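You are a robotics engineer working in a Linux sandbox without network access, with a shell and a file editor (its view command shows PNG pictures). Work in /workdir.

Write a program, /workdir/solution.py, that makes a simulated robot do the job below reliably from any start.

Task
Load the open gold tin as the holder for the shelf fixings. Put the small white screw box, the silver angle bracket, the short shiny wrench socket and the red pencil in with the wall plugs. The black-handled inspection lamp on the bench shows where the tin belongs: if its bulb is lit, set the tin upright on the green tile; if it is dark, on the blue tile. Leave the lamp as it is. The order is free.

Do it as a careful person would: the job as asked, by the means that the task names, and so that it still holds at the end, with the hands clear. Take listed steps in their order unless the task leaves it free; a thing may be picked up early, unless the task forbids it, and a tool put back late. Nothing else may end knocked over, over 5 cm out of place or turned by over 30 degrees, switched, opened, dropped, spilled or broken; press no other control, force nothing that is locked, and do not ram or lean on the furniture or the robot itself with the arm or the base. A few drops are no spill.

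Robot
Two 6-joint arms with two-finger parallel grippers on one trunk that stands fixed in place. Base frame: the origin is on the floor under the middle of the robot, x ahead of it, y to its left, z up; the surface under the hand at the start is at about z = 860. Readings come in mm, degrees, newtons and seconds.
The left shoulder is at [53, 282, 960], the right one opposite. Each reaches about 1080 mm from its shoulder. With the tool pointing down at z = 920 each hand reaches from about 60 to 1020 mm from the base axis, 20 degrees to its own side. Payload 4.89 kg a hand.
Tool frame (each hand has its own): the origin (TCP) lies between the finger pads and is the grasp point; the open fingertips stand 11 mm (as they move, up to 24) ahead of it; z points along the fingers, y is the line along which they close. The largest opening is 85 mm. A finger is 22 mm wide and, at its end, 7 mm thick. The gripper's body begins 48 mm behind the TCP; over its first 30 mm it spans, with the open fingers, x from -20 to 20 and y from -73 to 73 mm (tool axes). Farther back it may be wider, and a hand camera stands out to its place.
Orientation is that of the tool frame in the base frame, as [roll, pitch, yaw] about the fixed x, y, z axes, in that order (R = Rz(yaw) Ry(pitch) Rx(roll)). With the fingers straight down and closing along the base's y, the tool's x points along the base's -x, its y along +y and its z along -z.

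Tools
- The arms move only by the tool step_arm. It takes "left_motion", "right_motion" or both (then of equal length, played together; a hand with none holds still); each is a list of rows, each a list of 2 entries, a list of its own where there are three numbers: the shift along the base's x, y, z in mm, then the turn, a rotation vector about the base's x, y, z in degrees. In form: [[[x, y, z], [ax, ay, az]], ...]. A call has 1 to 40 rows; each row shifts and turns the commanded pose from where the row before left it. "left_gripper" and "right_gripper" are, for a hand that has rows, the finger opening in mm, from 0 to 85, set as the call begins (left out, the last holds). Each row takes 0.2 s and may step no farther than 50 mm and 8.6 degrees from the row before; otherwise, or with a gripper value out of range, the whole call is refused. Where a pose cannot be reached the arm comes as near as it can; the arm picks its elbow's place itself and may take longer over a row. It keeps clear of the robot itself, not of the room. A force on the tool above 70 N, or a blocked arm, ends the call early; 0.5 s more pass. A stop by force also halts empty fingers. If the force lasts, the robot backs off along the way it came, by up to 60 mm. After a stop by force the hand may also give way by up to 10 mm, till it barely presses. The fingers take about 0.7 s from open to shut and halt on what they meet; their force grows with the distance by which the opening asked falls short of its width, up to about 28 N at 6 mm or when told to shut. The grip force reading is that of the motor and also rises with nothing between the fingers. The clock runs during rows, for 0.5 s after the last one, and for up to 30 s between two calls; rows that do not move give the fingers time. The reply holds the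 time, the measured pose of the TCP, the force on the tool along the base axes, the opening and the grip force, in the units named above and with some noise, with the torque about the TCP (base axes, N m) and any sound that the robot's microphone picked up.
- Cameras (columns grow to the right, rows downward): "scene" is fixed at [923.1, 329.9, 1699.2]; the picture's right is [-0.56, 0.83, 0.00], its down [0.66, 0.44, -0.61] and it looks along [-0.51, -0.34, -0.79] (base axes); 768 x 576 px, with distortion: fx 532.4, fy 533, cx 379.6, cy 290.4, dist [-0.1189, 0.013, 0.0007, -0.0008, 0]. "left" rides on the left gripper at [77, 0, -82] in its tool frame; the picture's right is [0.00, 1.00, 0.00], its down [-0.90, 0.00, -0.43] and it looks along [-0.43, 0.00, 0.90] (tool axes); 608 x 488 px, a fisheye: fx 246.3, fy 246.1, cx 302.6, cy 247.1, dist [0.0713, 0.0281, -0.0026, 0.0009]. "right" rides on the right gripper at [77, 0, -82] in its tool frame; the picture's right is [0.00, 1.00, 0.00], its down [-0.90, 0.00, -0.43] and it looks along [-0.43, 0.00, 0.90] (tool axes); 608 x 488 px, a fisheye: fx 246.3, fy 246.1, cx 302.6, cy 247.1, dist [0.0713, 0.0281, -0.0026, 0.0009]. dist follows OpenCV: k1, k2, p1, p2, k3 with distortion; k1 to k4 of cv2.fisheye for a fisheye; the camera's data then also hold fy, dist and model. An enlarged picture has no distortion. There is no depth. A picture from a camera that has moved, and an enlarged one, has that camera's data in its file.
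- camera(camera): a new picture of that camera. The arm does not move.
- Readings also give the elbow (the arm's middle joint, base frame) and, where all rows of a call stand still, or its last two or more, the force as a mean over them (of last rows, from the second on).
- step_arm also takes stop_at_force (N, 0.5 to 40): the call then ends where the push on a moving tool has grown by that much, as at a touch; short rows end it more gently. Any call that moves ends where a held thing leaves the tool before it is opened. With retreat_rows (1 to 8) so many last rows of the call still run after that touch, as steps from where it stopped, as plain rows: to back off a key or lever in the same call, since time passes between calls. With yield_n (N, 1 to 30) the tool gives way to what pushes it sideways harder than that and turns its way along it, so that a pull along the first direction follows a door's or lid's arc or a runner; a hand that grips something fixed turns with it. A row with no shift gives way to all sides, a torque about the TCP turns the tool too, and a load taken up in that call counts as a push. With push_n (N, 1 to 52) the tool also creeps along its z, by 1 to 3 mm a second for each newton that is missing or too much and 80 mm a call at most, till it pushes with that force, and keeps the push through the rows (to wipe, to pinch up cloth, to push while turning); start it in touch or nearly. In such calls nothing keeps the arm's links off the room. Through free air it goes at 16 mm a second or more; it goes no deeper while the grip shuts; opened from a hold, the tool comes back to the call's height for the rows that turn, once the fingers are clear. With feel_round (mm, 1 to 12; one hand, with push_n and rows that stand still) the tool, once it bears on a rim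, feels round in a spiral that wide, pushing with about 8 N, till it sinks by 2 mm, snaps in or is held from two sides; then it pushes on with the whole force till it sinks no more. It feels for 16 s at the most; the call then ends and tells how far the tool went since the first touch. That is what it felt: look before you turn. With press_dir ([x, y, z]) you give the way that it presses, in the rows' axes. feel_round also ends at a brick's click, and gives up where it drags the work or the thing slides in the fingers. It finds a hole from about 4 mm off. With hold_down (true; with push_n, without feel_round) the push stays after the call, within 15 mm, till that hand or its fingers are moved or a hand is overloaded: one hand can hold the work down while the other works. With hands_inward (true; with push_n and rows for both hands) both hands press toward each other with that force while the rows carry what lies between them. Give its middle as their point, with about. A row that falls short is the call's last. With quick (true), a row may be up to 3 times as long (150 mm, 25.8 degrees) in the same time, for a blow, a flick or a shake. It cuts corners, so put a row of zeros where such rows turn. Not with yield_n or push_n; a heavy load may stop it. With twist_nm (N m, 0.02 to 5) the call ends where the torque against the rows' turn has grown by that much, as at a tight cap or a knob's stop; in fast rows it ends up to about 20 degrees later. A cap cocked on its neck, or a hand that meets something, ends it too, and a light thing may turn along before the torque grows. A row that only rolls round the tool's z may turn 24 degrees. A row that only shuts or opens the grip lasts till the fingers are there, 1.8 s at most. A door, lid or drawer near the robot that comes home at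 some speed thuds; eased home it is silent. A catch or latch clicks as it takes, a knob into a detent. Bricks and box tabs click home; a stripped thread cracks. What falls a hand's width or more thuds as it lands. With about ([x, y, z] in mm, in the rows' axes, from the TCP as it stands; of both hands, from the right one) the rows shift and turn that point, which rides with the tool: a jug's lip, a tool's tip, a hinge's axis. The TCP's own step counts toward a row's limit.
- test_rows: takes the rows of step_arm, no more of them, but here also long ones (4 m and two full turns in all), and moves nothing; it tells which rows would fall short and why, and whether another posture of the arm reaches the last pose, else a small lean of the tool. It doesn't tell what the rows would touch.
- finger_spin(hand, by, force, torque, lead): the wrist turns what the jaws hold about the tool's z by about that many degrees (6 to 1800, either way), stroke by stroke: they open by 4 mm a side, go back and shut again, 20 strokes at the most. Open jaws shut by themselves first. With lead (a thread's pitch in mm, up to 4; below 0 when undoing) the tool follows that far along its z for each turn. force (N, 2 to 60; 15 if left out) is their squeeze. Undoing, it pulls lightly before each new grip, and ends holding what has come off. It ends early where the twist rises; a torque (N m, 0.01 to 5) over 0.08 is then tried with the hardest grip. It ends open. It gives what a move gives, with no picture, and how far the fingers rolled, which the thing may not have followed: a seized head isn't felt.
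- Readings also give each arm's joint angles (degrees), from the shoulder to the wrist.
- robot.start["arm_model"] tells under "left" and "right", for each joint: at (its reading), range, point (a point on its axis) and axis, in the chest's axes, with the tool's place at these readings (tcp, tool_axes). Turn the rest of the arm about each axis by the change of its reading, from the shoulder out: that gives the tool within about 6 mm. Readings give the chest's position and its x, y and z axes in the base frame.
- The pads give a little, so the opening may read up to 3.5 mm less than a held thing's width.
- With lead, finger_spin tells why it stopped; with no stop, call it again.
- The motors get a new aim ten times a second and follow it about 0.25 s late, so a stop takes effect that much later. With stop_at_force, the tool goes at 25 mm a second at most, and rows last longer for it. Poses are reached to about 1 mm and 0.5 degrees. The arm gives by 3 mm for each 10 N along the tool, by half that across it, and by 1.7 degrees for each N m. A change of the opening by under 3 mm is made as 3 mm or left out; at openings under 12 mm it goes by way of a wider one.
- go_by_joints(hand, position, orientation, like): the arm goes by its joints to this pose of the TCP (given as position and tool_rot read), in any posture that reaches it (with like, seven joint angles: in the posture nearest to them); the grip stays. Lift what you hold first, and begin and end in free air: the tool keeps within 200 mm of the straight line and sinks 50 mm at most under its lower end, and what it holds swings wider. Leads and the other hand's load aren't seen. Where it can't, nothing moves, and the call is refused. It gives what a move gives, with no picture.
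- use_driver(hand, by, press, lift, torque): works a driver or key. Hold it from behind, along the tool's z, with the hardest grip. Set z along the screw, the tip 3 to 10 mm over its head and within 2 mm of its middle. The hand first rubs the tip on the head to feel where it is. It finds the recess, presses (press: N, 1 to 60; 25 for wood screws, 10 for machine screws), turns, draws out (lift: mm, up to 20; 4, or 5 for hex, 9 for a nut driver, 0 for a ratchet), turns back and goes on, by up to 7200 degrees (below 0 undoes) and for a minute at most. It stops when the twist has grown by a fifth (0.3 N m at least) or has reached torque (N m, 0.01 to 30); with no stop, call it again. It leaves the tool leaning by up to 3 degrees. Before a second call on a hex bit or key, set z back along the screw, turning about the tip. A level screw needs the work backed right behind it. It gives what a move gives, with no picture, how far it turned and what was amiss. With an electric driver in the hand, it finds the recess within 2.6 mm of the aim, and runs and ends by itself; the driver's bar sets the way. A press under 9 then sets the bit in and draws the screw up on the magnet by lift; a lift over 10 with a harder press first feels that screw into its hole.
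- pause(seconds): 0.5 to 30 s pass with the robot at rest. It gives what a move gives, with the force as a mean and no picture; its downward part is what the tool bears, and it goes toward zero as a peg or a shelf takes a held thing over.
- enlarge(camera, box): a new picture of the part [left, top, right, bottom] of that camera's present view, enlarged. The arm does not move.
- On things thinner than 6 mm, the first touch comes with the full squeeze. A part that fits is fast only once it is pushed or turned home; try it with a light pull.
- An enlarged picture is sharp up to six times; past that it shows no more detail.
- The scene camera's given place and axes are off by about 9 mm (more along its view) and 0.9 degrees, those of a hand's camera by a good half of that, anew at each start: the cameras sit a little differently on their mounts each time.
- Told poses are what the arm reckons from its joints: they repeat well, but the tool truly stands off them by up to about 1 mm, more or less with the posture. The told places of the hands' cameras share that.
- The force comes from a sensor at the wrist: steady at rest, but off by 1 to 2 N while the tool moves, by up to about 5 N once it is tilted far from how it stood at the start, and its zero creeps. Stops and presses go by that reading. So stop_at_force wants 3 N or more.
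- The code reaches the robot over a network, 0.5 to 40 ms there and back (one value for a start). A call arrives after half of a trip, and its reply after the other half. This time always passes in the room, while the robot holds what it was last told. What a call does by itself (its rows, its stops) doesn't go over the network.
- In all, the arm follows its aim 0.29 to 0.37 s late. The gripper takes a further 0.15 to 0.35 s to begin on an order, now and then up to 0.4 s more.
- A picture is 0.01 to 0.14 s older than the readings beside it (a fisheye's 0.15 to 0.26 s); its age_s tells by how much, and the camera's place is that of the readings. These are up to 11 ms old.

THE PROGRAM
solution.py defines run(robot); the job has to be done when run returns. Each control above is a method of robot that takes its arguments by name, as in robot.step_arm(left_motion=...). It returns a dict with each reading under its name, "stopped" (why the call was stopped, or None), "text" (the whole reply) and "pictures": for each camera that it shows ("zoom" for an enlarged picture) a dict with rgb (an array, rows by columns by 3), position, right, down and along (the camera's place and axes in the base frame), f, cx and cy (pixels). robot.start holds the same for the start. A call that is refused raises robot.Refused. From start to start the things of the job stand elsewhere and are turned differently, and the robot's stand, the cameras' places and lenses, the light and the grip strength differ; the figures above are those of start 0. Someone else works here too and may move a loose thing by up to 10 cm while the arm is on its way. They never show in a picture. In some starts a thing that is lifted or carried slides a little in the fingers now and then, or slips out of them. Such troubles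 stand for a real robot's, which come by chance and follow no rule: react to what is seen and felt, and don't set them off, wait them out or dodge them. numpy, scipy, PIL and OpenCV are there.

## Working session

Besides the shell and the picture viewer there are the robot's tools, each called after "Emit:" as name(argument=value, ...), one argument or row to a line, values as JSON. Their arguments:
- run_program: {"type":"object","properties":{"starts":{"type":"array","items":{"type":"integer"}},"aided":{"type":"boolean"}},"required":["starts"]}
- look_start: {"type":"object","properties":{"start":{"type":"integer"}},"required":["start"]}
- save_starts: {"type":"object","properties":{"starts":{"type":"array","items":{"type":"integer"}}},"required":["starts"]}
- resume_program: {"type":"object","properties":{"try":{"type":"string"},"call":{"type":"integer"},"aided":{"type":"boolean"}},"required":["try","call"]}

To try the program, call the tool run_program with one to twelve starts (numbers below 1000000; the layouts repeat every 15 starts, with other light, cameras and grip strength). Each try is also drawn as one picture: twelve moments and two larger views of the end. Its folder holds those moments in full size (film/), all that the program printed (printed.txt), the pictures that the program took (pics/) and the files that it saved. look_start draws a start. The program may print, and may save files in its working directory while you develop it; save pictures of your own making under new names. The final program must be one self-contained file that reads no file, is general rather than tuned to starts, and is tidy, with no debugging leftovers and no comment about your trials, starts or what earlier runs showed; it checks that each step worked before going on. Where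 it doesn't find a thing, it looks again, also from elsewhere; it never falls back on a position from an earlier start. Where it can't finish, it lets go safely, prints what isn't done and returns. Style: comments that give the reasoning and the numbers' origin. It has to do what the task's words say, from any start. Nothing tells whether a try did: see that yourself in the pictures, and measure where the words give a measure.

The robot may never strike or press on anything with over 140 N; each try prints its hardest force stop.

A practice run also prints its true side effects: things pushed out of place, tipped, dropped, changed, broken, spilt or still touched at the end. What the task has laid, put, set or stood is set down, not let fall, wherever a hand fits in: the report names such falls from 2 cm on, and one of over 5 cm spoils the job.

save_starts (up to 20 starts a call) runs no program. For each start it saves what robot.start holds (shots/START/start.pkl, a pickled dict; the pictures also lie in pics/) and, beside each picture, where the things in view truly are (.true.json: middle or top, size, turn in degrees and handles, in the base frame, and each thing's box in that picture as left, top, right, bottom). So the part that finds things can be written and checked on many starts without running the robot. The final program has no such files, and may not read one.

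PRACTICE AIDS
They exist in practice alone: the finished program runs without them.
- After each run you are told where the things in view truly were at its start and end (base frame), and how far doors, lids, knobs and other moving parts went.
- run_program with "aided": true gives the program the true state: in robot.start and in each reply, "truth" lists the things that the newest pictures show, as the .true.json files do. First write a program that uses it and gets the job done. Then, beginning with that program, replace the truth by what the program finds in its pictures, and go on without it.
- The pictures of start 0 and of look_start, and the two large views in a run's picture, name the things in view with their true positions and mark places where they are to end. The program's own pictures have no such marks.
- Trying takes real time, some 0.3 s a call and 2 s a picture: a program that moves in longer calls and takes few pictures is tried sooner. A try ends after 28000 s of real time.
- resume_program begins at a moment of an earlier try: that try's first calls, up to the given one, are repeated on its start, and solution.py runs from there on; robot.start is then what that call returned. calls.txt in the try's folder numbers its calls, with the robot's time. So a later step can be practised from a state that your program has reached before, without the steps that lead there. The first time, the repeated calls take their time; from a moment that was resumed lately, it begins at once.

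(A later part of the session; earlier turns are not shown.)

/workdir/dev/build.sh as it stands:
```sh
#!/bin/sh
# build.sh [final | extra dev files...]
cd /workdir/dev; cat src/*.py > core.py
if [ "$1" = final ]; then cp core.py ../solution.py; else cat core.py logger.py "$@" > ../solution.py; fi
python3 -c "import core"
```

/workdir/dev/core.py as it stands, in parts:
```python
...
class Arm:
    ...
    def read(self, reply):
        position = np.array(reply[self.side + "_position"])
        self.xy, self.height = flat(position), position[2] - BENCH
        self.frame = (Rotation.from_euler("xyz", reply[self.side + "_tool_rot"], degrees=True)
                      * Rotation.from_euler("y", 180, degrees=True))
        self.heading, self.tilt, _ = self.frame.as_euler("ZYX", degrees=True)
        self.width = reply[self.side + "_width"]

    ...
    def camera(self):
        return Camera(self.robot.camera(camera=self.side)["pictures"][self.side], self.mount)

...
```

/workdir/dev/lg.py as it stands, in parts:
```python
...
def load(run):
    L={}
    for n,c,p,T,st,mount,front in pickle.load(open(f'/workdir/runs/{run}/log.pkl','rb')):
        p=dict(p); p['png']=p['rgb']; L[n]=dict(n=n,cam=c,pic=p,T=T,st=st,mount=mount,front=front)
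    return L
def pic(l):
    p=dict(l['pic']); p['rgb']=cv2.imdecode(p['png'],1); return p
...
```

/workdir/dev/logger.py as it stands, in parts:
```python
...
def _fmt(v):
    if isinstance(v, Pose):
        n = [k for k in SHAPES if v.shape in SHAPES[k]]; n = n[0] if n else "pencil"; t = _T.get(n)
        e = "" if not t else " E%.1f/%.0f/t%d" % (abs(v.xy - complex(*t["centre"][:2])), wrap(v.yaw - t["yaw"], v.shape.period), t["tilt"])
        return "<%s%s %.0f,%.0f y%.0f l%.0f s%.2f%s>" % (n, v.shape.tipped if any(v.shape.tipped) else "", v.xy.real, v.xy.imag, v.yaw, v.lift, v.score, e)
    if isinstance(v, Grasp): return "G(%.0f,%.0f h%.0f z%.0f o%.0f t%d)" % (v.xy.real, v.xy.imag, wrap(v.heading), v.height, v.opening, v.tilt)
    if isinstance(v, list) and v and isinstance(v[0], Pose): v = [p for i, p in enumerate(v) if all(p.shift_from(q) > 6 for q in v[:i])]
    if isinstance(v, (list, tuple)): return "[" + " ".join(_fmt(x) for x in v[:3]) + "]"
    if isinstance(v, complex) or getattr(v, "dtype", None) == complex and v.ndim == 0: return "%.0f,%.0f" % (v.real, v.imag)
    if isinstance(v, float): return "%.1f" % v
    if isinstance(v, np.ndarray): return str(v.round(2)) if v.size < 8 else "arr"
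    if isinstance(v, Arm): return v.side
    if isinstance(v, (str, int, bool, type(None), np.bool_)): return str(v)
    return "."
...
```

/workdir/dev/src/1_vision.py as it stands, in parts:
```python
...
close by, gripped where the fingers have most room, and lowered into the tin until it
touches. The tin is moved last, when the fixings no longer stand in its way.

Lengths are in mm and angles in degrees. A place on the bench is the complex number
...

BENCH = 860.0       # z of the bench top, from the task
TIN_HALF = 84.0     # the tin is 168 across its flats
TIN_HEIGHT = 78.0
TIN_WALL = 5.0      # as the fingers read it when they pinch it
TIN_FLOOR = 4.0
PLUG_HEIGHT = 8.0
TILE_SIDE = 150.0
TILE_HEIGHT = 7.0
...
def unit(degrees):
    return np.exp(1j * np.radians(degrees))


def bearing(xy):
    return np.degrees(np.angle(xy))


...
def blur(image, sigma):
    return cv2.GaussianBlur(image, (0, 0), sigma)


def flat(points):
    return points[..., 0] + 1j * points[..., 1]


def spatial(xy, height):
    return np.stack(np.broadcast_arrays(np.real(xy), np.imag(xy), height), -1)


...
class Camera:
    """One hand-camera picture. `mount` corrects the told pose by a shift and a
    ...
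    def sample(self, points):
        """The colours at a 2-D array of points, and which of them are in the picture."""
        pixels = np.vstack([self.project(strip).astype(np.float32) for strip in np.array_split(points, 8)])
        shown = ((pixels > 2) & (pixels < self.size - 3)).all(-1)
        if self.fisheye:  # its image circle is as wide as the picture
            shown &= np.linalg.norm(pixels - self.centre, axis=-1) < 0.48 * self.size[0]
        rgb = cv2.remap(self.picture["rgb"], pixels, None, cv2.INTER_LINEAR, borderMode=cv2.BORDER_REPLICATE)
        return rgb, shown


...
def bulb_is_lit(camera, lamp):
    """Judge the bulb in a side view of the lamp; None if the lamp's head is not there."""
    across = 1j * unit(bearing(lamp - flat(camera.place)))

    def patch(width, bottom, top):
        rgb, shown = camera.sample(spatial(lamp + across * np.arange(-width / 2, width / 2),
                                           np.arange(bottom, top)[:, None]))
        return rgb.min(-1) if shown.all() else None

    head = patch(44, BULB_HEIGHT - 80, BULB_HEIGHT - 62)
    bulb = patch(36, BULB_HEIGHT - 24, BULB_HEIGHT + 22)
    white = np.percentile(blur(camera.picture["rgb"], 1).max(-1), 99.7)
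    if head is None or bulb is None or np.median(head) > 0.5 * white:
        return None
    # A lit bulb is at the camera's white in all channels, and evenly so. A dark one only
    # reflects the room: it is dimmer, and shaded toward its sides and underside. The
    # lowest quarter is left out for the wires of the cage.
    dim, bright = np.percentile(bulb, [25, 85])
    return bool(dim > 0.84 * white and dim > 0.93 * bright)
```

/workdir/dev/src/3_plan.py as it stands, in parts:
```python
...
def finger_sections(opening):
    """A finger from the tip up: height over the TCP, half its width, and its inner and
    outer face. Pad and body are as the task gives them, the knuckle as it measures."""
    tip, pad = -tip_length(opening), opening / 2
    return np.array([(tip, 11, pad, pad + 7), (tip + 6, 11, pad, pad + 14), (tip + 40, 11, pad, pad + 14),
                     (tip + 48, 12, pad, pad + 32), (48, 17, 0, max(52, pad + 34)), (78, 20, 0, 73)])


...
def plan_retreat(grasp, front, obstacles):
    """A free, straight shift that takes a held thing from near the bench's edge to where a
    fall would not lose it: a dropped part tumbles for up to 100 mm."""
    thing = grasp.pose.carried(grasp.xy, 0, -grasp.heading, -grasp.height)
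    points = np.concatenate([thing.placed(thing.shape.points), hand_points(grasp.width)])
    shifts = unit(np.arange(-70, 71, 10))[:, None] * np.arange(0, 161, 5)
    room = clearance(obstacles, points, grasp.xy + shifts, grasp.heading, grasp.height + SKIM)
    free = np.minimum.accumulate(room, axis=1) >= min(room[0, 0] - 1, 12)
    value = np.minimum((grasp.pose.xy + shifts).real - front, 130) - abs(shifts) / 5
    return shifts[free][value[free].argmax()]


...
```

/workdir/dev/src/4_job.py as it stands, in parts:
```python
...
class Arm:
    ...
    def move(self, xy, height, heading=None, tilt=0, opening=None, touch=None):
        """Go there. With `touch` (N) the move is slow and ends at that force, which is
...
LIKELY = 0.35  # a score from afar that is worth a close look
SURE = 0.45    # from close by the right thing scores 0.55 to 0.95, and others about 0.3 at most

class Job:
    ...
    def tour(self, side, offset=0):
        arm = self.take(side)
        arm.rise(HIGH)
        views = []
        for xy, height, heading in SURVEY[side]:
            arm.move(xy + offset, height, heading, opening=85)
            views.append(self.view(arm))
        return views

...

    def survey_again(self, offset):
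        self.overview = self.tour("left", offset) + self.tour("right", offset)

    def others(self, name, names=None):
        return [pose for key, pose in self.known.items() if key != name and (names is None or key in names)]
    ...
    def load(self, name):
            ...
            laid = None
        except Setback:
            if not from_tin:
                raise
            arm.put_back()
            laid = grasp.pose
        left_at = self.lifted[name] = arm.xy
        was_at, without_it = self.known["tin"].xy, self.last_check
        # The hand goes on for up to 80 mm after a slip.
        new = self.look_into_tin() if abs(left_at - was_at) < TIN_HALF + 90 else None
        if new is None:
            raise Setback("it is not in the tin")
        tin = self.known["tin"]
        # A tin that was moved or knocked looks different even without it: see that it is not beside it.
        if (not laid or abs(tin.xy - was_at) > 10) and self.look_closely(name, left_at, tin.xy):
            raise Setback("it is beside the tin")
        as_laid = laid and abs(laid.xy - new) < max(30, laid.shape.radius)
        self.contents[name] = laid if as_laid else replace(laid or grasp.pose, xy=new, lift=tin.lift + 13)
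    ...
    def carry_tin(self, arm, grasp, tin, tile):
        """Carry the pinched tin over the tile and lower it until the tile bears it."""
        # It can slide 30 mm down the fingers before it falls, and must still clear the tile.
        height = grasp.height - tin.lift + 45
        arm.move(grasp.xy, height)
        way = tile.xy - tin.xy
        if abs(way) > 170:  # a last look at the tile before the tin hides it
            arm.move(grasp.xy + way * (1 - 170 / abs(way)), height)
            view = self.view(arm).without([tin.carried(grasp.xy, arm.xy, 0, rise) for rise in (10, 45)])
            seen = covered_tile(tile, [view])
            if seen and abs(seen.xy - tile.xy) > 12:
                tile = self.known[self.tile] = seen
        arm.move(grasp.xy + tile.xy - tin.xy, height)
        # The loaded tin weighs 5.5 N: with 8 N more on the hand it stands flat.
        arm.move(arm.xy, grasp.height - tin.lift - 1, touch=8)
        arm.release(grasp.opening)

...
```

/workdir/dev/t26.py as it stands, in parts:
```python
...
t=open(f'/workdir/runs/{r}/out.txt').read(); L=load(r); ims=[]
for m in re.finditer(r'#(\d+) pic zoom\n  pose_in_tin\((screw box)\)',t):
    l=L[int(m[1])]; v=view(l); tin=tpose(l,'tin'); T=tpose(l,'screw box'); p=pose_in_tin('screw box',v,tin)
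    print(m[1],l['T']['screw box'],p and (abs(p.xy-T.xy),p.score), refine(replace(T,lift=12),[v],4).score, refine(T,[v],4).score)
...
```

```bash
cd /workdir/runs; for r in 305 323; do awk '/plan_tin_grasp/,0' 014_start$r/out.txt | cut -c1-170 | grep -v "pic " | grep -v "z18[45]\.\|z29" | head -48; echo; done
```

```text
  plan_tin_grasp(<tin 323,-78 y4 l0 s0.87 E0.6/1/t0>) -> G(328,-159 h4 z72 o17 t0) 0s
    #116 281s r 327.5,-159.7 z149.7 h3 F[0.4, 0.6, 0.1] w50.5 g0   
    #117 283s r 328.3,-159.2 z118.2 h3 F[0.1, 0.2, 0.8] w50.5 g0   
  refine in reach_down <tin 323,-78 y4 l0 s0.80 E0.8/1/t0> shift 0.4
    #119 286s r 328.2,-159.2 z118.2 h3 F[0.3, 0.0, 1.0] w17.1 g0   
    #120 289s r 328.2,-159.0 z72.2 h4 F[0.0, -0.1, 1.3] w17.1 g0   
    #121 290s r 328.2,-159.1 z72.2 h4 F[0.2, -1.0, 0.9] w4.9 g25   
    #122 292s r 327.8,-159.5 z117.0 h4 F[0.1, 0.5, -5.8] w4.9 g26   tin[-6, 82, -35] y93 t1
    #123 294s r 382.7,-223.7 z116.9 h4 F[-0.1, 0.1, 0.4] w0.0 g20 LEFT  tin[-42, 109, -78] y94 t0
tin: it slipped out of the fingers.
  sightings(tin) -> [<tin 341,-114 y94 l0 s0.87 E0.7/-0/t0>] 0s
  newcomer(.) -> 350,-133 0s
  sightings(green tile) -> [<green tile 490,-271 y0 l0 s0.88 E1.0/0/t0>] 0s
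  sightings(tin) -> [<tin 341,-114 y5 l0 s0.87 E0.6/1/t0>] 0s
  plan_tin_grasp(<tin 341,-114 y5 l0 s0.87 E0.6/1/t0>) -> G(348,-196 h5 z72 o17 t0) 0s
    #131 305s r 348.3,-195.4 z149.9 h5 F[0.7, 0.4, 0.3] w50.5 g0   
    #132 308s r 348.0,-196.1 z118.2 h5 F[0.5, 0.0, 0.8] w50.5 g0   
  refine in reach_down <tin 341,-115 y4 l0 s0.78 E0.3/-0/t0> shift 1.1
    #134 310s r 348.1,-196.0 z118.2 h5 F[0.4, 0.3, 0.5] w17.1 g0   
    #135 313s r 348.4,-195.8 z71.9 h5 F[0.0, 0.1, 0.2] w17.1 g0   
    #136 315s r 348.3,-195.9 z72.0 h5 F[0.3, -0.6, 0.5] w4.9 g26   
    #137 316s r 347.8,-196.1 z117.0 h5 F[0.4, -0.2, -5.3] w4.9 g26   tin[-7, 81, -35] y93 t1
    #138 318s r 380.2,-228.6 z116.8 h5 F[0.3, 0.4, -5.0] w4.9 g26   tin[-7, 82, -34] y93 t1
  covered_tile(<green tile 490,-271 y0 l0 s0.88 E1.0/0/t0>) -> <green tile 490,-271 y0 l0 s0.88 E1.0/0/t0> 0s
    #140 322s r 497.8,-352.1 z117.2 h5 F[-0.3, 0.1, -5.0] w4.9 g26   tin[-7, 81, -34] y93 t1
    #141 324s r 498.3,-352.5 z79.4 h5 F[0.8, 0.9, -4.0] w4.9 g25 TOUCH  tin[-7, 82, -33] y93 t0
    #142 326s r 498.3,-352.5 z79.8 h5 F[0.2, 0.9, 0.1] w16.7 g0   
    #144 330s r 646.3,-193.2 z183.9 h0 F[0.3, 0.0, 0.2] w84.7 g0   
  sightings(tin) -> [<tin 492,-272 y3 l7 s0.85 E0.6/0/t0>] 0s
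  covered_tile(<green tile 490,-271 y0 l0 s0.88 E1.0/0/t0>) -> <green tile 490,-271 y0 l0 s0.88 E1.0/0/t0> 0s
    #154 343s r 399.8,-480.0 z289.8 h0 F[0.5, 0.5, 0.3] w84.7 g0   
Done: the loaded tin stands on the green tile.

  plan_tin_grasp(<tin 532,-13 y67 l0 s0.80 E0.8/0/t0>) -> G(566,-99 h22 z72 o23 t0) 0s
    #111 238s r 566.6,-99.7 z149.9 h22 F[0.0, 0.1, 0.0] w50.4 g0   
    #112 241s r 566.3,-99.6 z118.7 h22 F[0.0, -0.1, 0.1] w50.4 g0   
  refine in reach_down <tin 532,-13 y68 l0 s0.76 E1.0/1/t0> shift 0.9
    #114 243s r 566.3,-99.6 z118.7 h22 F[0.1, -0.3, 0.0] w23.2 g0   
    #115 246s r 566.3,-99.6 z71.4 h22 F[0.4, 0.2, -0.2] w23.2 g0   
    #116 248s r 566.4,-99.7 z71.4 h22 F[-0.3, -0.5, 1.6] w3.2 g22   tin[-11, 86, -32] y52 t0
    #117 250s r 566.0,-99.5 z117.6 h22 F[-0.3, 0.0, -6.2] w3.2 g22   tin[-12, 86, -36] y53 t2
    #118 251s r 568.0,-135.9 z116.6 h22 F[-0.2, 0.3, -5.9] w3.2 g22   tin[-12, 86, -34] y53 t1
  covered_tile(<green tile 540,-220 y0 l0 s0.92 E0.4/0/t0>) -> <green tile 540,-220 y0 l0 s0.92 E0.4/0/t0> 0s
    #120 254s r 573.3,-270.8 z117.3 h22 F[-0.1, -0.3, -0.8] w0.0 g19 LEFT  tin[-13, 157, -73] y53 t3
tin: it slipped out of the fingers.
  sightings(tin) -> [<tin 561,-112 y54 l0 s0.89 E2.4/1/t3>] 0s
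  sightings(tin) -> [<tin 561,-115 y54 l0 s0.77 E1.0/1/t3>] 0s
  newcomer(.) -> 615,-108 0s
  sightings(tin) -> [<tin 561,-115 y54 l0 s0.77 E0.9/1/t3>] 0s
  covered_tile(<green tile 540,-220 y0 l0 s0.92 E0.4/0/t0>) -> <green tile 540,-220 y0 l0 s0.92 E0.4/0/t0> 0s
  sightings(tin) -> [<tin 561,-114 y54 l0 s0.77 E1.1/1/t3>] 0s
  plan_tin_grasp(<tin 561,-114 y54 l0 s0.77 E1.1/1/t3>) -> G(575,-206 h9 z72 o23 t0) 0s
    #138 277s r 574.5,-205.6 z149.9 h8 F[0.2, 0.5, -0.3] w50.4 g0   
    #139 280s r 575.3,-205.1 z118.6 h9 F[0.0, 0.2, 0.0] w50.4 g0   
  refine in reach_down <tin 560,-109 y56 l0 s0.70 E5.1/3/t3> shift 5.9
tin: it is not where it was.
  sightings(tin) -> [<tin 559,-113 y53 l0 s0.78 E1.6/-0/t3>] 0s
  newcomer(.) -> None 0s
  sightings(tin) -> [<tin 561,-115 y55 l0 s0.76 E1.2/2/t3>] 0s
  covered_tile(<green tile 540,-220 y0 l0 s0.92 E0.4/0/t0>) -> <green tile 538,-220 y0 l0 s0.92 E1.6/0/t0> 0s
  sightings(tin) -> [<tin 560,-113 y54 l0 s0.77 E0.9/1/t3>] 0s
  plan_tin_grasp(<tin 560,-113 y54 l0 s0.77 E0.9/1/t3>) -> G(608,-48 h-36 z72 o23 t0) 0s
    #156 301s r 608.5,-47.0 z149.3 h-36 F[-0.2, -0.1, -0.2] w50.4 g0   
    #157 303s r 608.3,-47.9 z118.5 h-36 F[0.1, 0.5, -0.5] w50.4 g0   
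  refine in reach_down <tin 560,-112 y54 l0 s0.72 E2.3/1/t3> shift 1.5
    #159 305s r 608.3,-47.9 z118.5 h-36 F[0.1, 0.4, -0.2] w23.2 g0   
    #160 309s r 607.4,-47.5 z72.1 h-36 F[0.4, -0.3, 0.0] w23.2 g0   
    #161 310s r 607.6,-47.7 z72.8 h-36 F[-0.1, -0.2, 2.3] w4.9 g23   
    #162 312s r 607.9,-47.2 z116.4 h-36 F[-0.6, -0.2, -5.9] w4.9 g24   tin[-47, -65, -34] y53 t3
    #163 314s r 587.1,-154.5 z117.2 h-36 F[-0.3, 0.4, -5.7] w4.9 g24   tin[-48, -66, -33] y53 t1
    #164 317s r 587.5,-154.8 z77.5 h-36 F[-0.1, 0.5, -5.8] w4.9 g24 TOUCH  tin[-48, -66, -32] y53 t0
    #165 318s r 586.9,-155.1 z77.3 h-36 F[0.2, 0.6, 0.5] w22.9 g0   
  sightings(tin) -> [<tin 539,-220 y52 l7 s0.82 E0.7/-1/t0>] 0s
  covered_tile(<green tile 538,-220 y0 l0 s0.92 E1.6/0/t0>) -> <green tile 540,-220 y0 l0 s0.92 E0.4/0/t0> 0s
Done: the loaded tin stands on the green tile.
```

View /workdir/runs/014_start323/film.png

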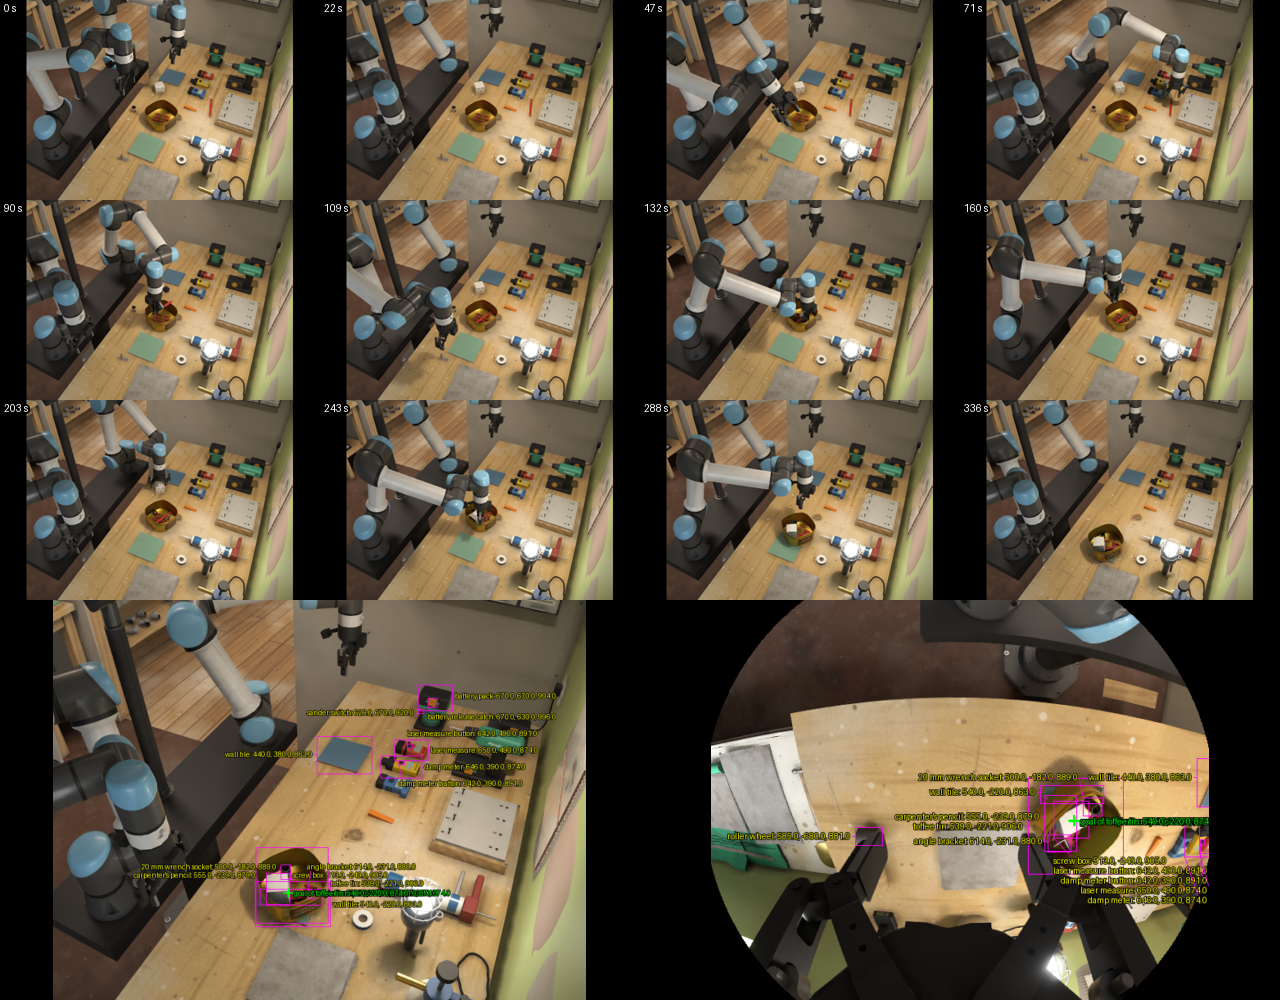

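```bash
cd /workdir/dev; cat > t28.py <<'E'
from lg import *
import re,os
ims=[];rows=[]
for d in sorted(glob.glob('/workdir/runs/0*')):
    r=d.split('/')[-1]
    if not os.path.exists(d+'/log.pkl') or r<'007': continue
    t=open(d+'/out.txt').read(); L=load(r); lamp=re.findall(r'sightings\(lamp\) -> \[<lamp (-?\d+),(-?\d+)',t)[0]; lamp=complex(*map(float,lamp))
    for k,m in enumerate(re.finditer(r'#(\d+) pic zoom\n  bulb_is_lit',t)):
        l=L[int(m[1])]; camera=Camera(pic(l),l['mount'])
        across = 1j * unit(bearing(lamp - flat(camera.place)))
        def patch(width,bottom,top): return camera.sample(spatial(lamp + across * np.arange(-width / 2, width / 2), np.arange(bottom, top)[:, None]))[0]
        head=patch(44,125,143).min(-1); bulb=patch(36,181,227).min(-1); white=np.percentile(blur(camera.picture["rgb"], 1).max(-1), 99.7)
        dim,bright=np.percentile(bulb,[25,85]); rows.append((dim/white,dim/bright,np.median(head)/white,white,dim))
        if k==0: ims.append(patch(110,110,270)[::-1])
rows=np.array(rows); print(len(rows)); print(np.percentile(rows,[0,5,50,95,100],axis=0).round(3))
while len(ims)%12: ims.append(ims[0]*0)
cv2.imwrite('m0.png',np.vstack([np.hstack(ims[i:i+12]) for i in range(0,len(ims),12)])[...,::-1])
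E
python3 t28.py
```

```text
68
[[3.2500e-01 3.3500e-01 1.0600e-01 2.2500e+02 8.0000e+01]
 [9.2200e-01 9.8200e-01 1.1200e-01 2.3535e+02 2.2080e+02]
 [9.7500e-01 9.9200e-01 1.2200e-01 2.5150e+02 2.4300e+02]
 [9.9600e-01 9.9600e-01 1.4100e-01 2.5500e+02 2.5400e+02]
 [9.9600e-01 9.9600e-01 1.5300e-01 2.5500e+02 2.5400e+02]]
```

View /workdir/dev/m0.png

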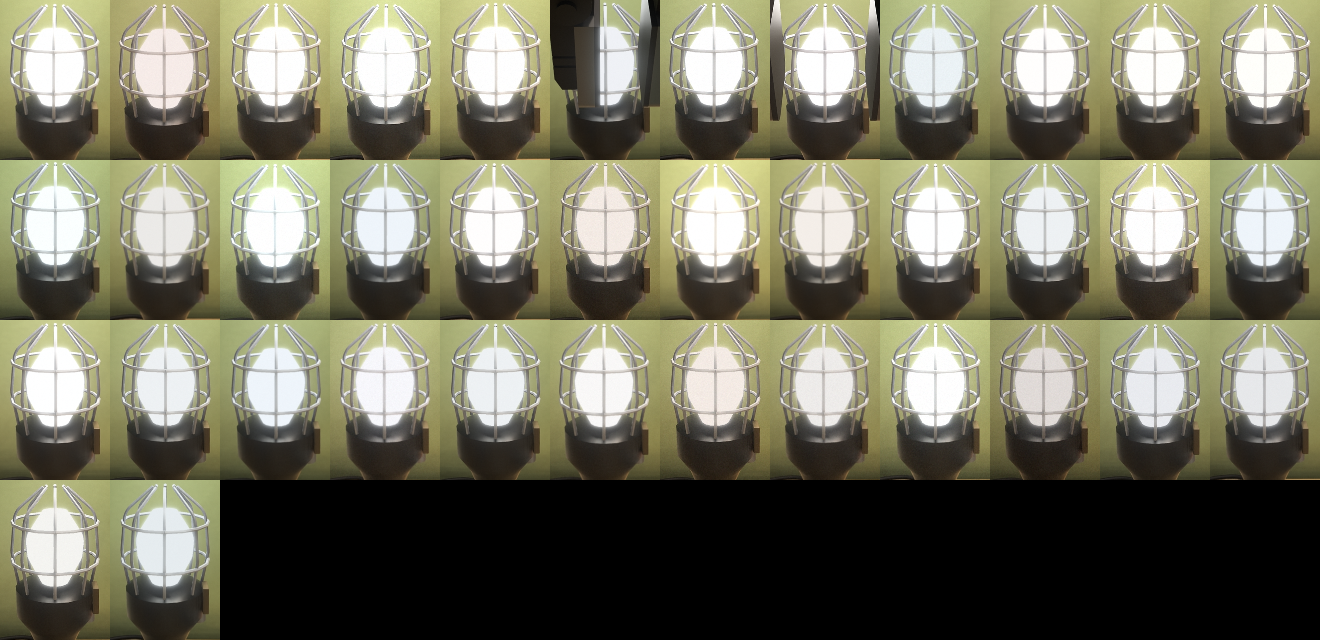

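```bash
cd /workdir/dev; python3 - <<'E'
def edit(p,*pairs):
    s=open(p).read()
    for a,b in pairs:
        assert s.count(a)==1,(p,a,s.count(a)); s=s.replace(a,b)
    s=s.rstrip('\n')+('\n' if '4_' in p else '\n\n\n')
    open(p,'w').write(s)
edit('src/1_vision.py',
 ("""touches. The tin is moved last, when the fixings no longer stand in its way.
""","""touches. The tin is moved last, when the fixings no longer stand in its way. Every step
is checked by the fingers' opening and a new picture, and is tried again if it failed.
"""),
 ("""BENCH = 860.0       # z of the bench top, from the task
TIN_HALF = 84.0     # the tin is 168 across its flats
TIN_HEIGHT = 78.0
TIN_WALL = 5.0      # as the fingers read it when they pinch it
""","""BENCH = 860.0        # z of the bench top, from the task

# Measured sizes of the things. Where they are is always taken from the pictures.
TIN_HALF = 84.0      # the tin is 168 across its flats
TIN_HEIGHT = 78.0
TIN_WALL = 5.0       # as the fingers read it when they pinch it
"""),
 ("dim > 0.93 * bright","dim > 0.95 * bright"),
 ("""    # A lit bulb is at the camera's white in all channels, and evenly so. A dark one only
    # reflects the room: it is dimmer, and shaded toward its sides and underside. The
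    # lowest quarter is left out for the wires of the cage.
""","""    # A lit bulb is at the camera's white in all channels, but for a colour cast of up to a
    # tenth, and evenly so. A dark one only reflects the room: it is dimmer, and shaded
    # toward its sides and underside. The lowest quarter is left out for the cage's wires.
"""),
 ('''        """The colours at a 2-D array of points, and which of them are in the picture."""
''','''        """The colours at a 2-D array of points, and which of them are in the picture.
        It goes strip by strip, to save memory."""
'''))
edit('src/2_shapes.py')
edit('src/3_plan.py',
 ('''    fall would not lose it: a dropped part tumbles for up to 100 mm."""''',
  '''    fall would not lose it: a part may tumble about as far as it has fallen, some 110 mm."""'''),
 ('''    outer face. Pad and body are as the task gives them, the knuckle as it measures."""''',
  '''    outer face. Pad and body are as the task gives them; the knuckle is measured."""'''))
edit('src/4_job.py',
 ("""            arm.move(xy + offset, height, heading, opening=85)
            views.append""","""            with contextlib.suppress(Setback):  # a picture from near there serves as well
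                arm.move(xy + offset, height, heading, opening=85)
            views.append"""),
 ("""    def survey_again(self, offset):
""","""    def survey_again(self, offset):
        for view in self.backdrop:  # frees memory; what is needed is worked out again
            view.maps.clear()
"""),
 ("SURE = 0.45    # from close by the right thing scores 0.55 to 0.95, and others about 0.3 at most",
  "SURE = 0.45    # a score from close by: about half of the outline agrees in both edge and colour"),
 ("        # The hand goes on for up to 80 mm after a slip.\n",
  "        # At 140 mm a second, the lagging hand stops up to 90 mm past the place of a slip.\n"),
 ("        # It can slide 30 mm down the fingers before it falls, and must still clear the tile.\n",
  "        # The fingers reach 30 mm down its wall: even if it slides that far, it must clear the tile.\n"),
 ("""        # The loaded tin weighs 5.5 N: with 8 N more on the hand it stands flat.
""","""        # The loaded tin weighs 5.5 N: once the tile pushes back with 8 N, it bears all of that.
"""))
E
./build.sh final; cd ..; awk 'length>120{print FILENAME": "FNR}' solution.py; python3 -m pyflakes solution.py 2>&1 | head; python3 -m pycodestyle --max-line-length=120 solution.py 2>&1 | head; grep -n -i -E "truth|open\(|pickle|trial|earlier|debug" solution.py; wc -l solution.py
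python3 - <<'E'
import ast,re
s=open('/workdir/solution.py').read(); t=ast.parse(s)
names=[n.name for n in ast.walk(t) if isinstance(n,(ast.FunctionDef,ast.ClassDef))]+[x.id for n in t.body if isinstance(n,ast.Assign) for x in n.targets]+[a.asname or a.name for n in t.body if isinstance(n,(ast.Import,ast.ImportFrom)) for a in n.names]
print('unused:',[n for n in names if len(re.findall(r'\b'+n+r'\b',s))<2])
print('attrs set only:',{a for a in re.findall(r'self\.(\w+)',s) if len(re.findall(r'\.'+a+r'\b',s))<2 and 'def '+a not in s})
E
```

```text
python3.13: No module named pyflakes
python3.13: No module named pycodestyle
1485 solution.py
unused: []
attrs set only: {'tipped'}
```

```bash
cd /workdir/dev; sed -i '/^        self.tipped = tipped$/d' src/2_shapes.py; sed -i 's/v.shape.tipped if any(v.shape.tipped) else ""/SHAPES[n].index(v.shape) or ""/' logger.py; grep -c tipped logger.py; ./build.sh final; md5sum ../solution.py; tail -3 ../solution.py
rm -rf ../runs/00[1-6]*/pics
nohup sh -c 'for i in $(seq 1 500); do echo $(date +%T) $(free -m | awk "/Mem/{print \$3, \$7}"); sleep 5; done' > mem.txt 2>&1 &
```

```text
0
1d25fba7c946494a7442f1243727c4af  ../solution.py
                arm.park()
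        left = job.left_to_do()
        print("Not done: " + "; ".join(left) + "." if left else f"Done: the loaded tin stands on the {job.tile}.")
```

Emit:
run_program(
  starts=[4500,4501,4502,4503,4504,4505,4506,4507,4508,4509,4510,4511],
)

```text
start 4500: the program ran to its end; ended at 224 s after 128 calls; force stops 0; side effects: none; picture: runs/015_start4500/film.png
truly, at the start (base frame, mm): screw box middle [361.0, 50.0, 886.0], turned 142.0 degrees; toffee tin middle [535.0, 27.0, 899.0], turned 174.0 degrees; angle bracket middle [406.0, -60.0, 880.0], turned 90.0 degrees; 20 mm wrench socket middle [411.0, 120.0, 878.0], turned -110.0 degrees; carpenter's pencil middle [650.0, 205.0, 863.0], turned -175.0 degrees; wall tile middle [394.0, -288.0, 863.0], turned 137.0 degrees; inspection lamp middle [870.0, -240.0, 989.0], turned 180.0 degrees; thread tape middle [740.0, -220.0, 868.0], turned 180.0 degrees; small vinyl tile middle [666.0, -420.0, 867.0], turned -176.0 degrees; small vinyl tile middle [668.0, -420.0, 864.0], turned -178.0 degrees; small vinyl tile middle [670.0, -420.0, 861.0], turned 180.0 degrees; wall plug middle [515.0, -8.0, 868.0], turned 112.0 degrees; wall plug middle [536.0, 0.0, 868.0], turned 112.0 degrees; wall plug middle [556.0, 8.0, 868.0], turned 112.0 degrees; wall plug middle [576.0, 17.0, 868.0], turned 112.0 degrees; wall plug middle [496.0, 38.0, 868.0], turned 112.0 degrees
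truly, at the end (base frame, mm): screw box middle [439.0, -271.0, 908.0], turned -177.0 degrees; toffee tin middle [395.0, -286.0, 906.0], turned 175.0 degrees; angle bracket middle [355.0, -238.0, 895.0], turned 131.0 degrees; 20 mm wrench socket middle [403.0, -335.0, 892.0], turned -147.0 degrees; carpenter's pencil middle [393.0, -280.0, 889.0], turned -147.0 degrees; wall tile middle [394.0, -288.0, 863.0], turned 137.0 degrees; wall tile middle [440.0, 380.0, 863.0], turned 180.0 degrees; wall plug middle [376.0, -322.0, 875.0], turned 113.0 degrees; wall plug middle [396.0, -312.0, 875.0], turned 114.0 degrees; wall plug middle [416.0, -304.0, 875.0], turned 113.0 degrees; wall plug middle [436.0, -296.0, 875.0], turned 113.0 degrees; wall plug middle [356.0, -275.0, 875.0], turned 113.0 degrees; wall plug middle [376.0, -267.0, 875.0], turned 113.0 degrees; wall plug middle [396.0, -258.0, 875.0], turned 113.0 degrees; laser measure button middle [642.0, 490.0, 891.0], slid to -0.0 (shut 0.0, open 3.0); damp meter button middle [642.0, 390.0, 891.0], slid to -0.0 (shut 0.0, open 3.0)
truly, parts that move: roller wheel turns from 0 (shut) to 360 (open) degrees: 0 at the start, 0 to 0 on the way, 0 at the end; stud finder button slides from 0 (shut) to 3 (open) mm: -0 at the start, -0 to -0 on the way, -0 at the end; board screw 3 slides from 0 (shut) to 20 (open) mm: 0 at the start, 0 to 0 on the way, 0 at the end; board screw 2 slides from 0 (shut) to 20 (open) mm: 0 at the start, 0 to 0 on the way, 0 at the end; board screw 4 slides from 0 (shut) to 20 (open) mm: 0 at the start, 0 to 0 on the way, 0 at the end; board screw 1 slides from 0 (shut) to 20 (open) mm: 0 at the start, 0 to 0 on the way, 0 at the end; damp meter button slides from 0 (shut) to 3 (open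) mm: -0 at the start, -0 to -0 on the way, -0 at the end; laser measure button slides from 0 (shut) to 3 (open) mm: -0 at the start, -0 to -0 on the way, -0 at the end
The lamp is lit: the tin belongs on the green tile.
Done: the loaded tin stands on the green tile.

start 4501: the program ran to its end; ended at 256 s after 145 calls; force stops 0; side effects: none; picture: runs/015_start4501/film.png
truly, at the start (base frame, mm): screw box middle [527.0, 223.0, 886.0], turned 27.0 degrees; toffee tin middle [489.0, 57.0, 899.0], turned 13.0 degrees; angle bracket middle [382.0, -255.0, 880.0], turned -30.0 degrees; 20 mm wrench socket middle [347.0, 130.0, 878.0], turned 76.0 degrees; carpenter's pencil middle [691.0, 42.0, 863.0], turned -88.0 degrees; wall tile middle [559.0, -173.0, 863.0], turned -177.0 degrees; wall plug middle [496.0, 96.0, 868.0], turned -49.0 degrees; wall plug middle [480.0, 82.0, 868.0], turned -49.0 degrees; wall plug middle [463.0, 68.0, 868.0], turned -49.0 degrees; wall plug middle [447.0, 53.0, 868.0], turned -49.0 degrees; wall plug middle [529.0, 59.0, 868.0], turned -49.0 degrees; wall plug middle [513.0, 44.0, 868.0], turned -49.0 degrees; wall plug middle [496.0, 30.0, 868.0], turned -49.0 degrees; wall plug middle [479.0, 16.0, 868.0], turned -49.0 degrees; stud finder button middle [642.0, 290.0, 891.0], slid to -0.0 (shut 0.0, open 3.0); levelling wedge middle [660.0, 145.0, 868.0], turned -180.0 degrees
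truly, at the end (base frame, mm): screw box middle [565.0, -181.0, 911.0], turned 26.0 degrees; toffee tin middle [561.0, -173.0, 906.0], turned 12.0 degrees; angle bracket middle [593.0, -115.0, 880.0], turned 25.0 degrees; 20 mm wrench socket middle [528.0, -195.0, 889.0], turned 138.0 degrees; carpenter's pencil middle [557.0, -171.0, 882.0], turned -33.0 degrees; wall tile middle [559.0, -173.0, 863.0], turned -177.0 degrees; wall tile middle [440.0, 380.0, 863.0], turned -180.0 degrees; laser measure button middle [642.0, 490.0, 891.0], slid to -0.0 (shut 0.0, open 3.0); damp meter button middle [642.0, 390.0, 891.0], slid to -0.0 (shut 0.0, open 3.0); laser measure middle [650.0, 490.0, 874.0], turned -90.0 degrees; damp meter middle [646.0, 390.0, 874.0], turned -90.0 degrees; roller wheel middle [585.0, -680.0, 881.0], turned to 0.0 degrees (shut 0.0, open 360.0); small vinyl tile middle [666.0, -420.0, 867.0], turned -176.0 degrees; small vinyl tile middle [668.0, -420.0, 864.0], turned -178.0 degrees; small vinyl tile middle [670.0, -420.0, 861.0], turned 180.0 degrees; stud finder button middle [642.0, 290.0, 891.0], slid to -0.0 (shut 0.0, open 3.0)
truly, parts that move: stud finder button slides from 0 (shut) to 3 (open) mm: -0 at the start, -0 to -0 on the way, -0 at the end; roller wheel turns from 0 (shut) to 360 (open) degrees: 0 at the start, 0 to 0 on the way, 0 at the end; board screw 3 slides from 0 (shut) to 20 (open) mm: 0 at the start, 0 to 0 on the way, 0 at the end; board screw 4 slides from 0 (shut) to 20 (open) mm: 0 at the start, 0 to 0 on the way, 0 at the end; damp meter button slides from 0 (shut) to 3 (open) mm: -0 at the start, -0 to -0 on the way, -0 at the end; board screw 2 slides from 0 (shut) to 20 (open) mm: 0 at the start, 0 to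 0 on the way, 0 at the end; board screw 1 slides from 0 (shut) to 20 (open) mm: 0 at the start, 0 to 0 on the way, 0 at the end; battery gauge button slides from 0 (shut) to 3 (open) mm: -0 at the start, -0 to -0 on the way, -0 at the end
The lamp is lit: the tin belongs on the green tile.
pencil: the fingers did not close on it.
Done: the loaded tin stands on the green tile.

start 4502: the program ran to its end; ended at 227 s after 128 calls; force stops 0; side effects: none; picture: runs/015_start4502/film.png
truly, at the start (base frame, mm): screw box middle [265.0, 62.0, 886.0], turned -88.0 degrees; toffee tin middle [420.0, 10.0, 899.0], turned 180.0 degrees; angle bracket middle [495.0, -117.0, 880.0], turned 26.0 degrees; 20 mm wrench socket middle [285.0, 155.0, 878.0], turned 39.0 degrees; carpenter's pencil middle [436.0, 244.0, 863.0], turned 90.0 degrees; wall tile middle [310.0, -297.0, 863.0], turned -77.0 degrees; inspection lamp middle [770.0, -240.0, 989.0], turned 180.0 degrees; thread tape middle [640.0, -220.0, 868.0], turned 180.0 degrees; stud finder button middle [542.0, 290.0, 891.0], slid to -0.0 (shut 0.0, open 3.0); levelling wedge middle [560.0, 145.0, 868.0], turned 180.0 degrees; small vinyl tile middle [566.0, -420.0, 867.0], turned -176.0 degrees; wall plug middle [439.0, 48.0, 868.0], turned 118.0 degrees; small vinyl tile middle [568.0, -420.0, 864.0], turned -178.0 degrees; small vinyl tile middle [570.0, -420.0, 861.0], turned 180.0 degrees; wall plug middle [419.0, 38.0, 868.0], turned 118.0 degrees; stud finder middle [550.0, 290.0, 874.0], turned -90.0 degrees
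truly, at the end (base frame, mm): screw box middle [269.0, -311.0, 908.0], turned -84.0 degrees; toffee tin middle [310.0, -297.0, 906.0], turned 180.0 degrees; angle bracket middle [347.0, -341.0, 891.0], turned 15.0 degrees; 20 mm wrench socket middle [297.0, -248.0, 892.0], turned -1.0 degrees; carpenter's pencil middle [311.0, -305.0, 888.0], turned 39.0 degrees; wall tile middle [310.0, -297.0, 863.0], turned -77.0 degrees; laser measure button middle [542.0, 490.0, 891.0], slid to -0.0 (shut 0.0, open 3.0); damp meter button middle [542.0, 390.0, 891.0], slid to -0.0 (shut 0.0, open 3.0); wall tile middle [340.0, 380.0, 863.0], turned 180.0 degrees; laser measure middle [550.0, 490.0, 874.0], turned -90.0 degrees; damp meter middle [546.0, 390.0, 874.0], turned -90.0 degrees; wall plug middle [314.0, -323.0, 875.0], turned 118.0 degrees; wall plug middle [294.0, -335.0, 875.0], turned 118.0 degrees; wall plug middle [333.0, -313.0, 875.0], turned 118.0 degrees; wall plug middle [352.0, -303.0, 875.0], turned 118.0 degrees; small vinyl tile middle [566.0, -420.0, 867.0], turned -176.0 degrees
truly, parts that move: stud finder button slides from 0 (shut) to 3 (open) mm: -0 at the start, -0 to -0 on the way, -0 at the end; roller wheel turns from 0 (shut) to 360 (open) degrees: 0 at the start, 0 to 0 on the way, 0 at the end; board screw 3 slides from 0 (shut) to 20 (open) mm: 0 at the start, 0 to 0 on the way, 0 at the end; board screw 2 slides from 0 (shut) to 20 (open) mm: 0 at the start, 0 to 0 on the way, 0 at the end; board screw 1 slides from 0 (shut) to 20 (open) mm: 0 at the start, 0 to 0 on the way, 0 at the end; battery release catch turns from 0 (shut) to 12 (open) degrees: -0 at the start, -0 to -0 on the way, -0 at the end; board screw 4 slides from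 0 (shut) to 20 (open) mm: 0 at the start, 0 to 0 on the way, 0 at the end; damp meter button slides from 0 (shut) to 3 (open) mm: -0 at the start, -0 to -0 on the way, -0 at the end
The lamp is lit: the tin belongs on the green tile.
Done: the loaded tin stands on the green tile.

start 4503: the program ran to its end; ended at 238 s after 131 calls; force stops 0; side effects: none; picture: runs/015_start4503/film.png
truly, at the start (base frame, mm): screw box middle [636.0, 55.0, 886.0], turned -4.0 degrees; toffee tin middle [394.0, 31.0, 899.0], turned -166.0 degrees; angle bracket middle [321.0, -360.0, 880.0], turned 161.0 degrees; 20 mm wrench socket middle [386.0, 247.0, 878.0], turned -28.0 degrees; carpenter's pencil middle [787.0, 115.0, 863.0], turned -58.0 degrees; wall tile middle [461.0, -320.0, 863.0], turned 8.0 degrees; stud finder button middle [642.0, 290.0, 891.0], slid to -0.0 (shut 0.0, open 3.0); levelling wedge middle [660.0, 145.0, 868.0], turned 180.0 degrees; stud finder middle [650.0, 290.0, 874.0], turned -90.0 degrees; wall plug middle [403.0, 73.0, 868.0], turned 132.0 degrees; wall plug middle [436.0, 36.0, 868.0], turned 132.0 degrees; damp meter button middle [642.0, 390.0, 891.0], slid to -0.0 (shut 0.0, open 3.0); wall plug middle [386.0, 58.0, 868.0], turned 132.0 degrees; wall tile middle [440.0, 380.0, 863.0], turned 180.0 degrees; wall plug middle [420.0, 21.0, 868.0], turned 132.0 degrees; damp meter middle [646.0, 390.0, 874.0], turned -90.0 degrees
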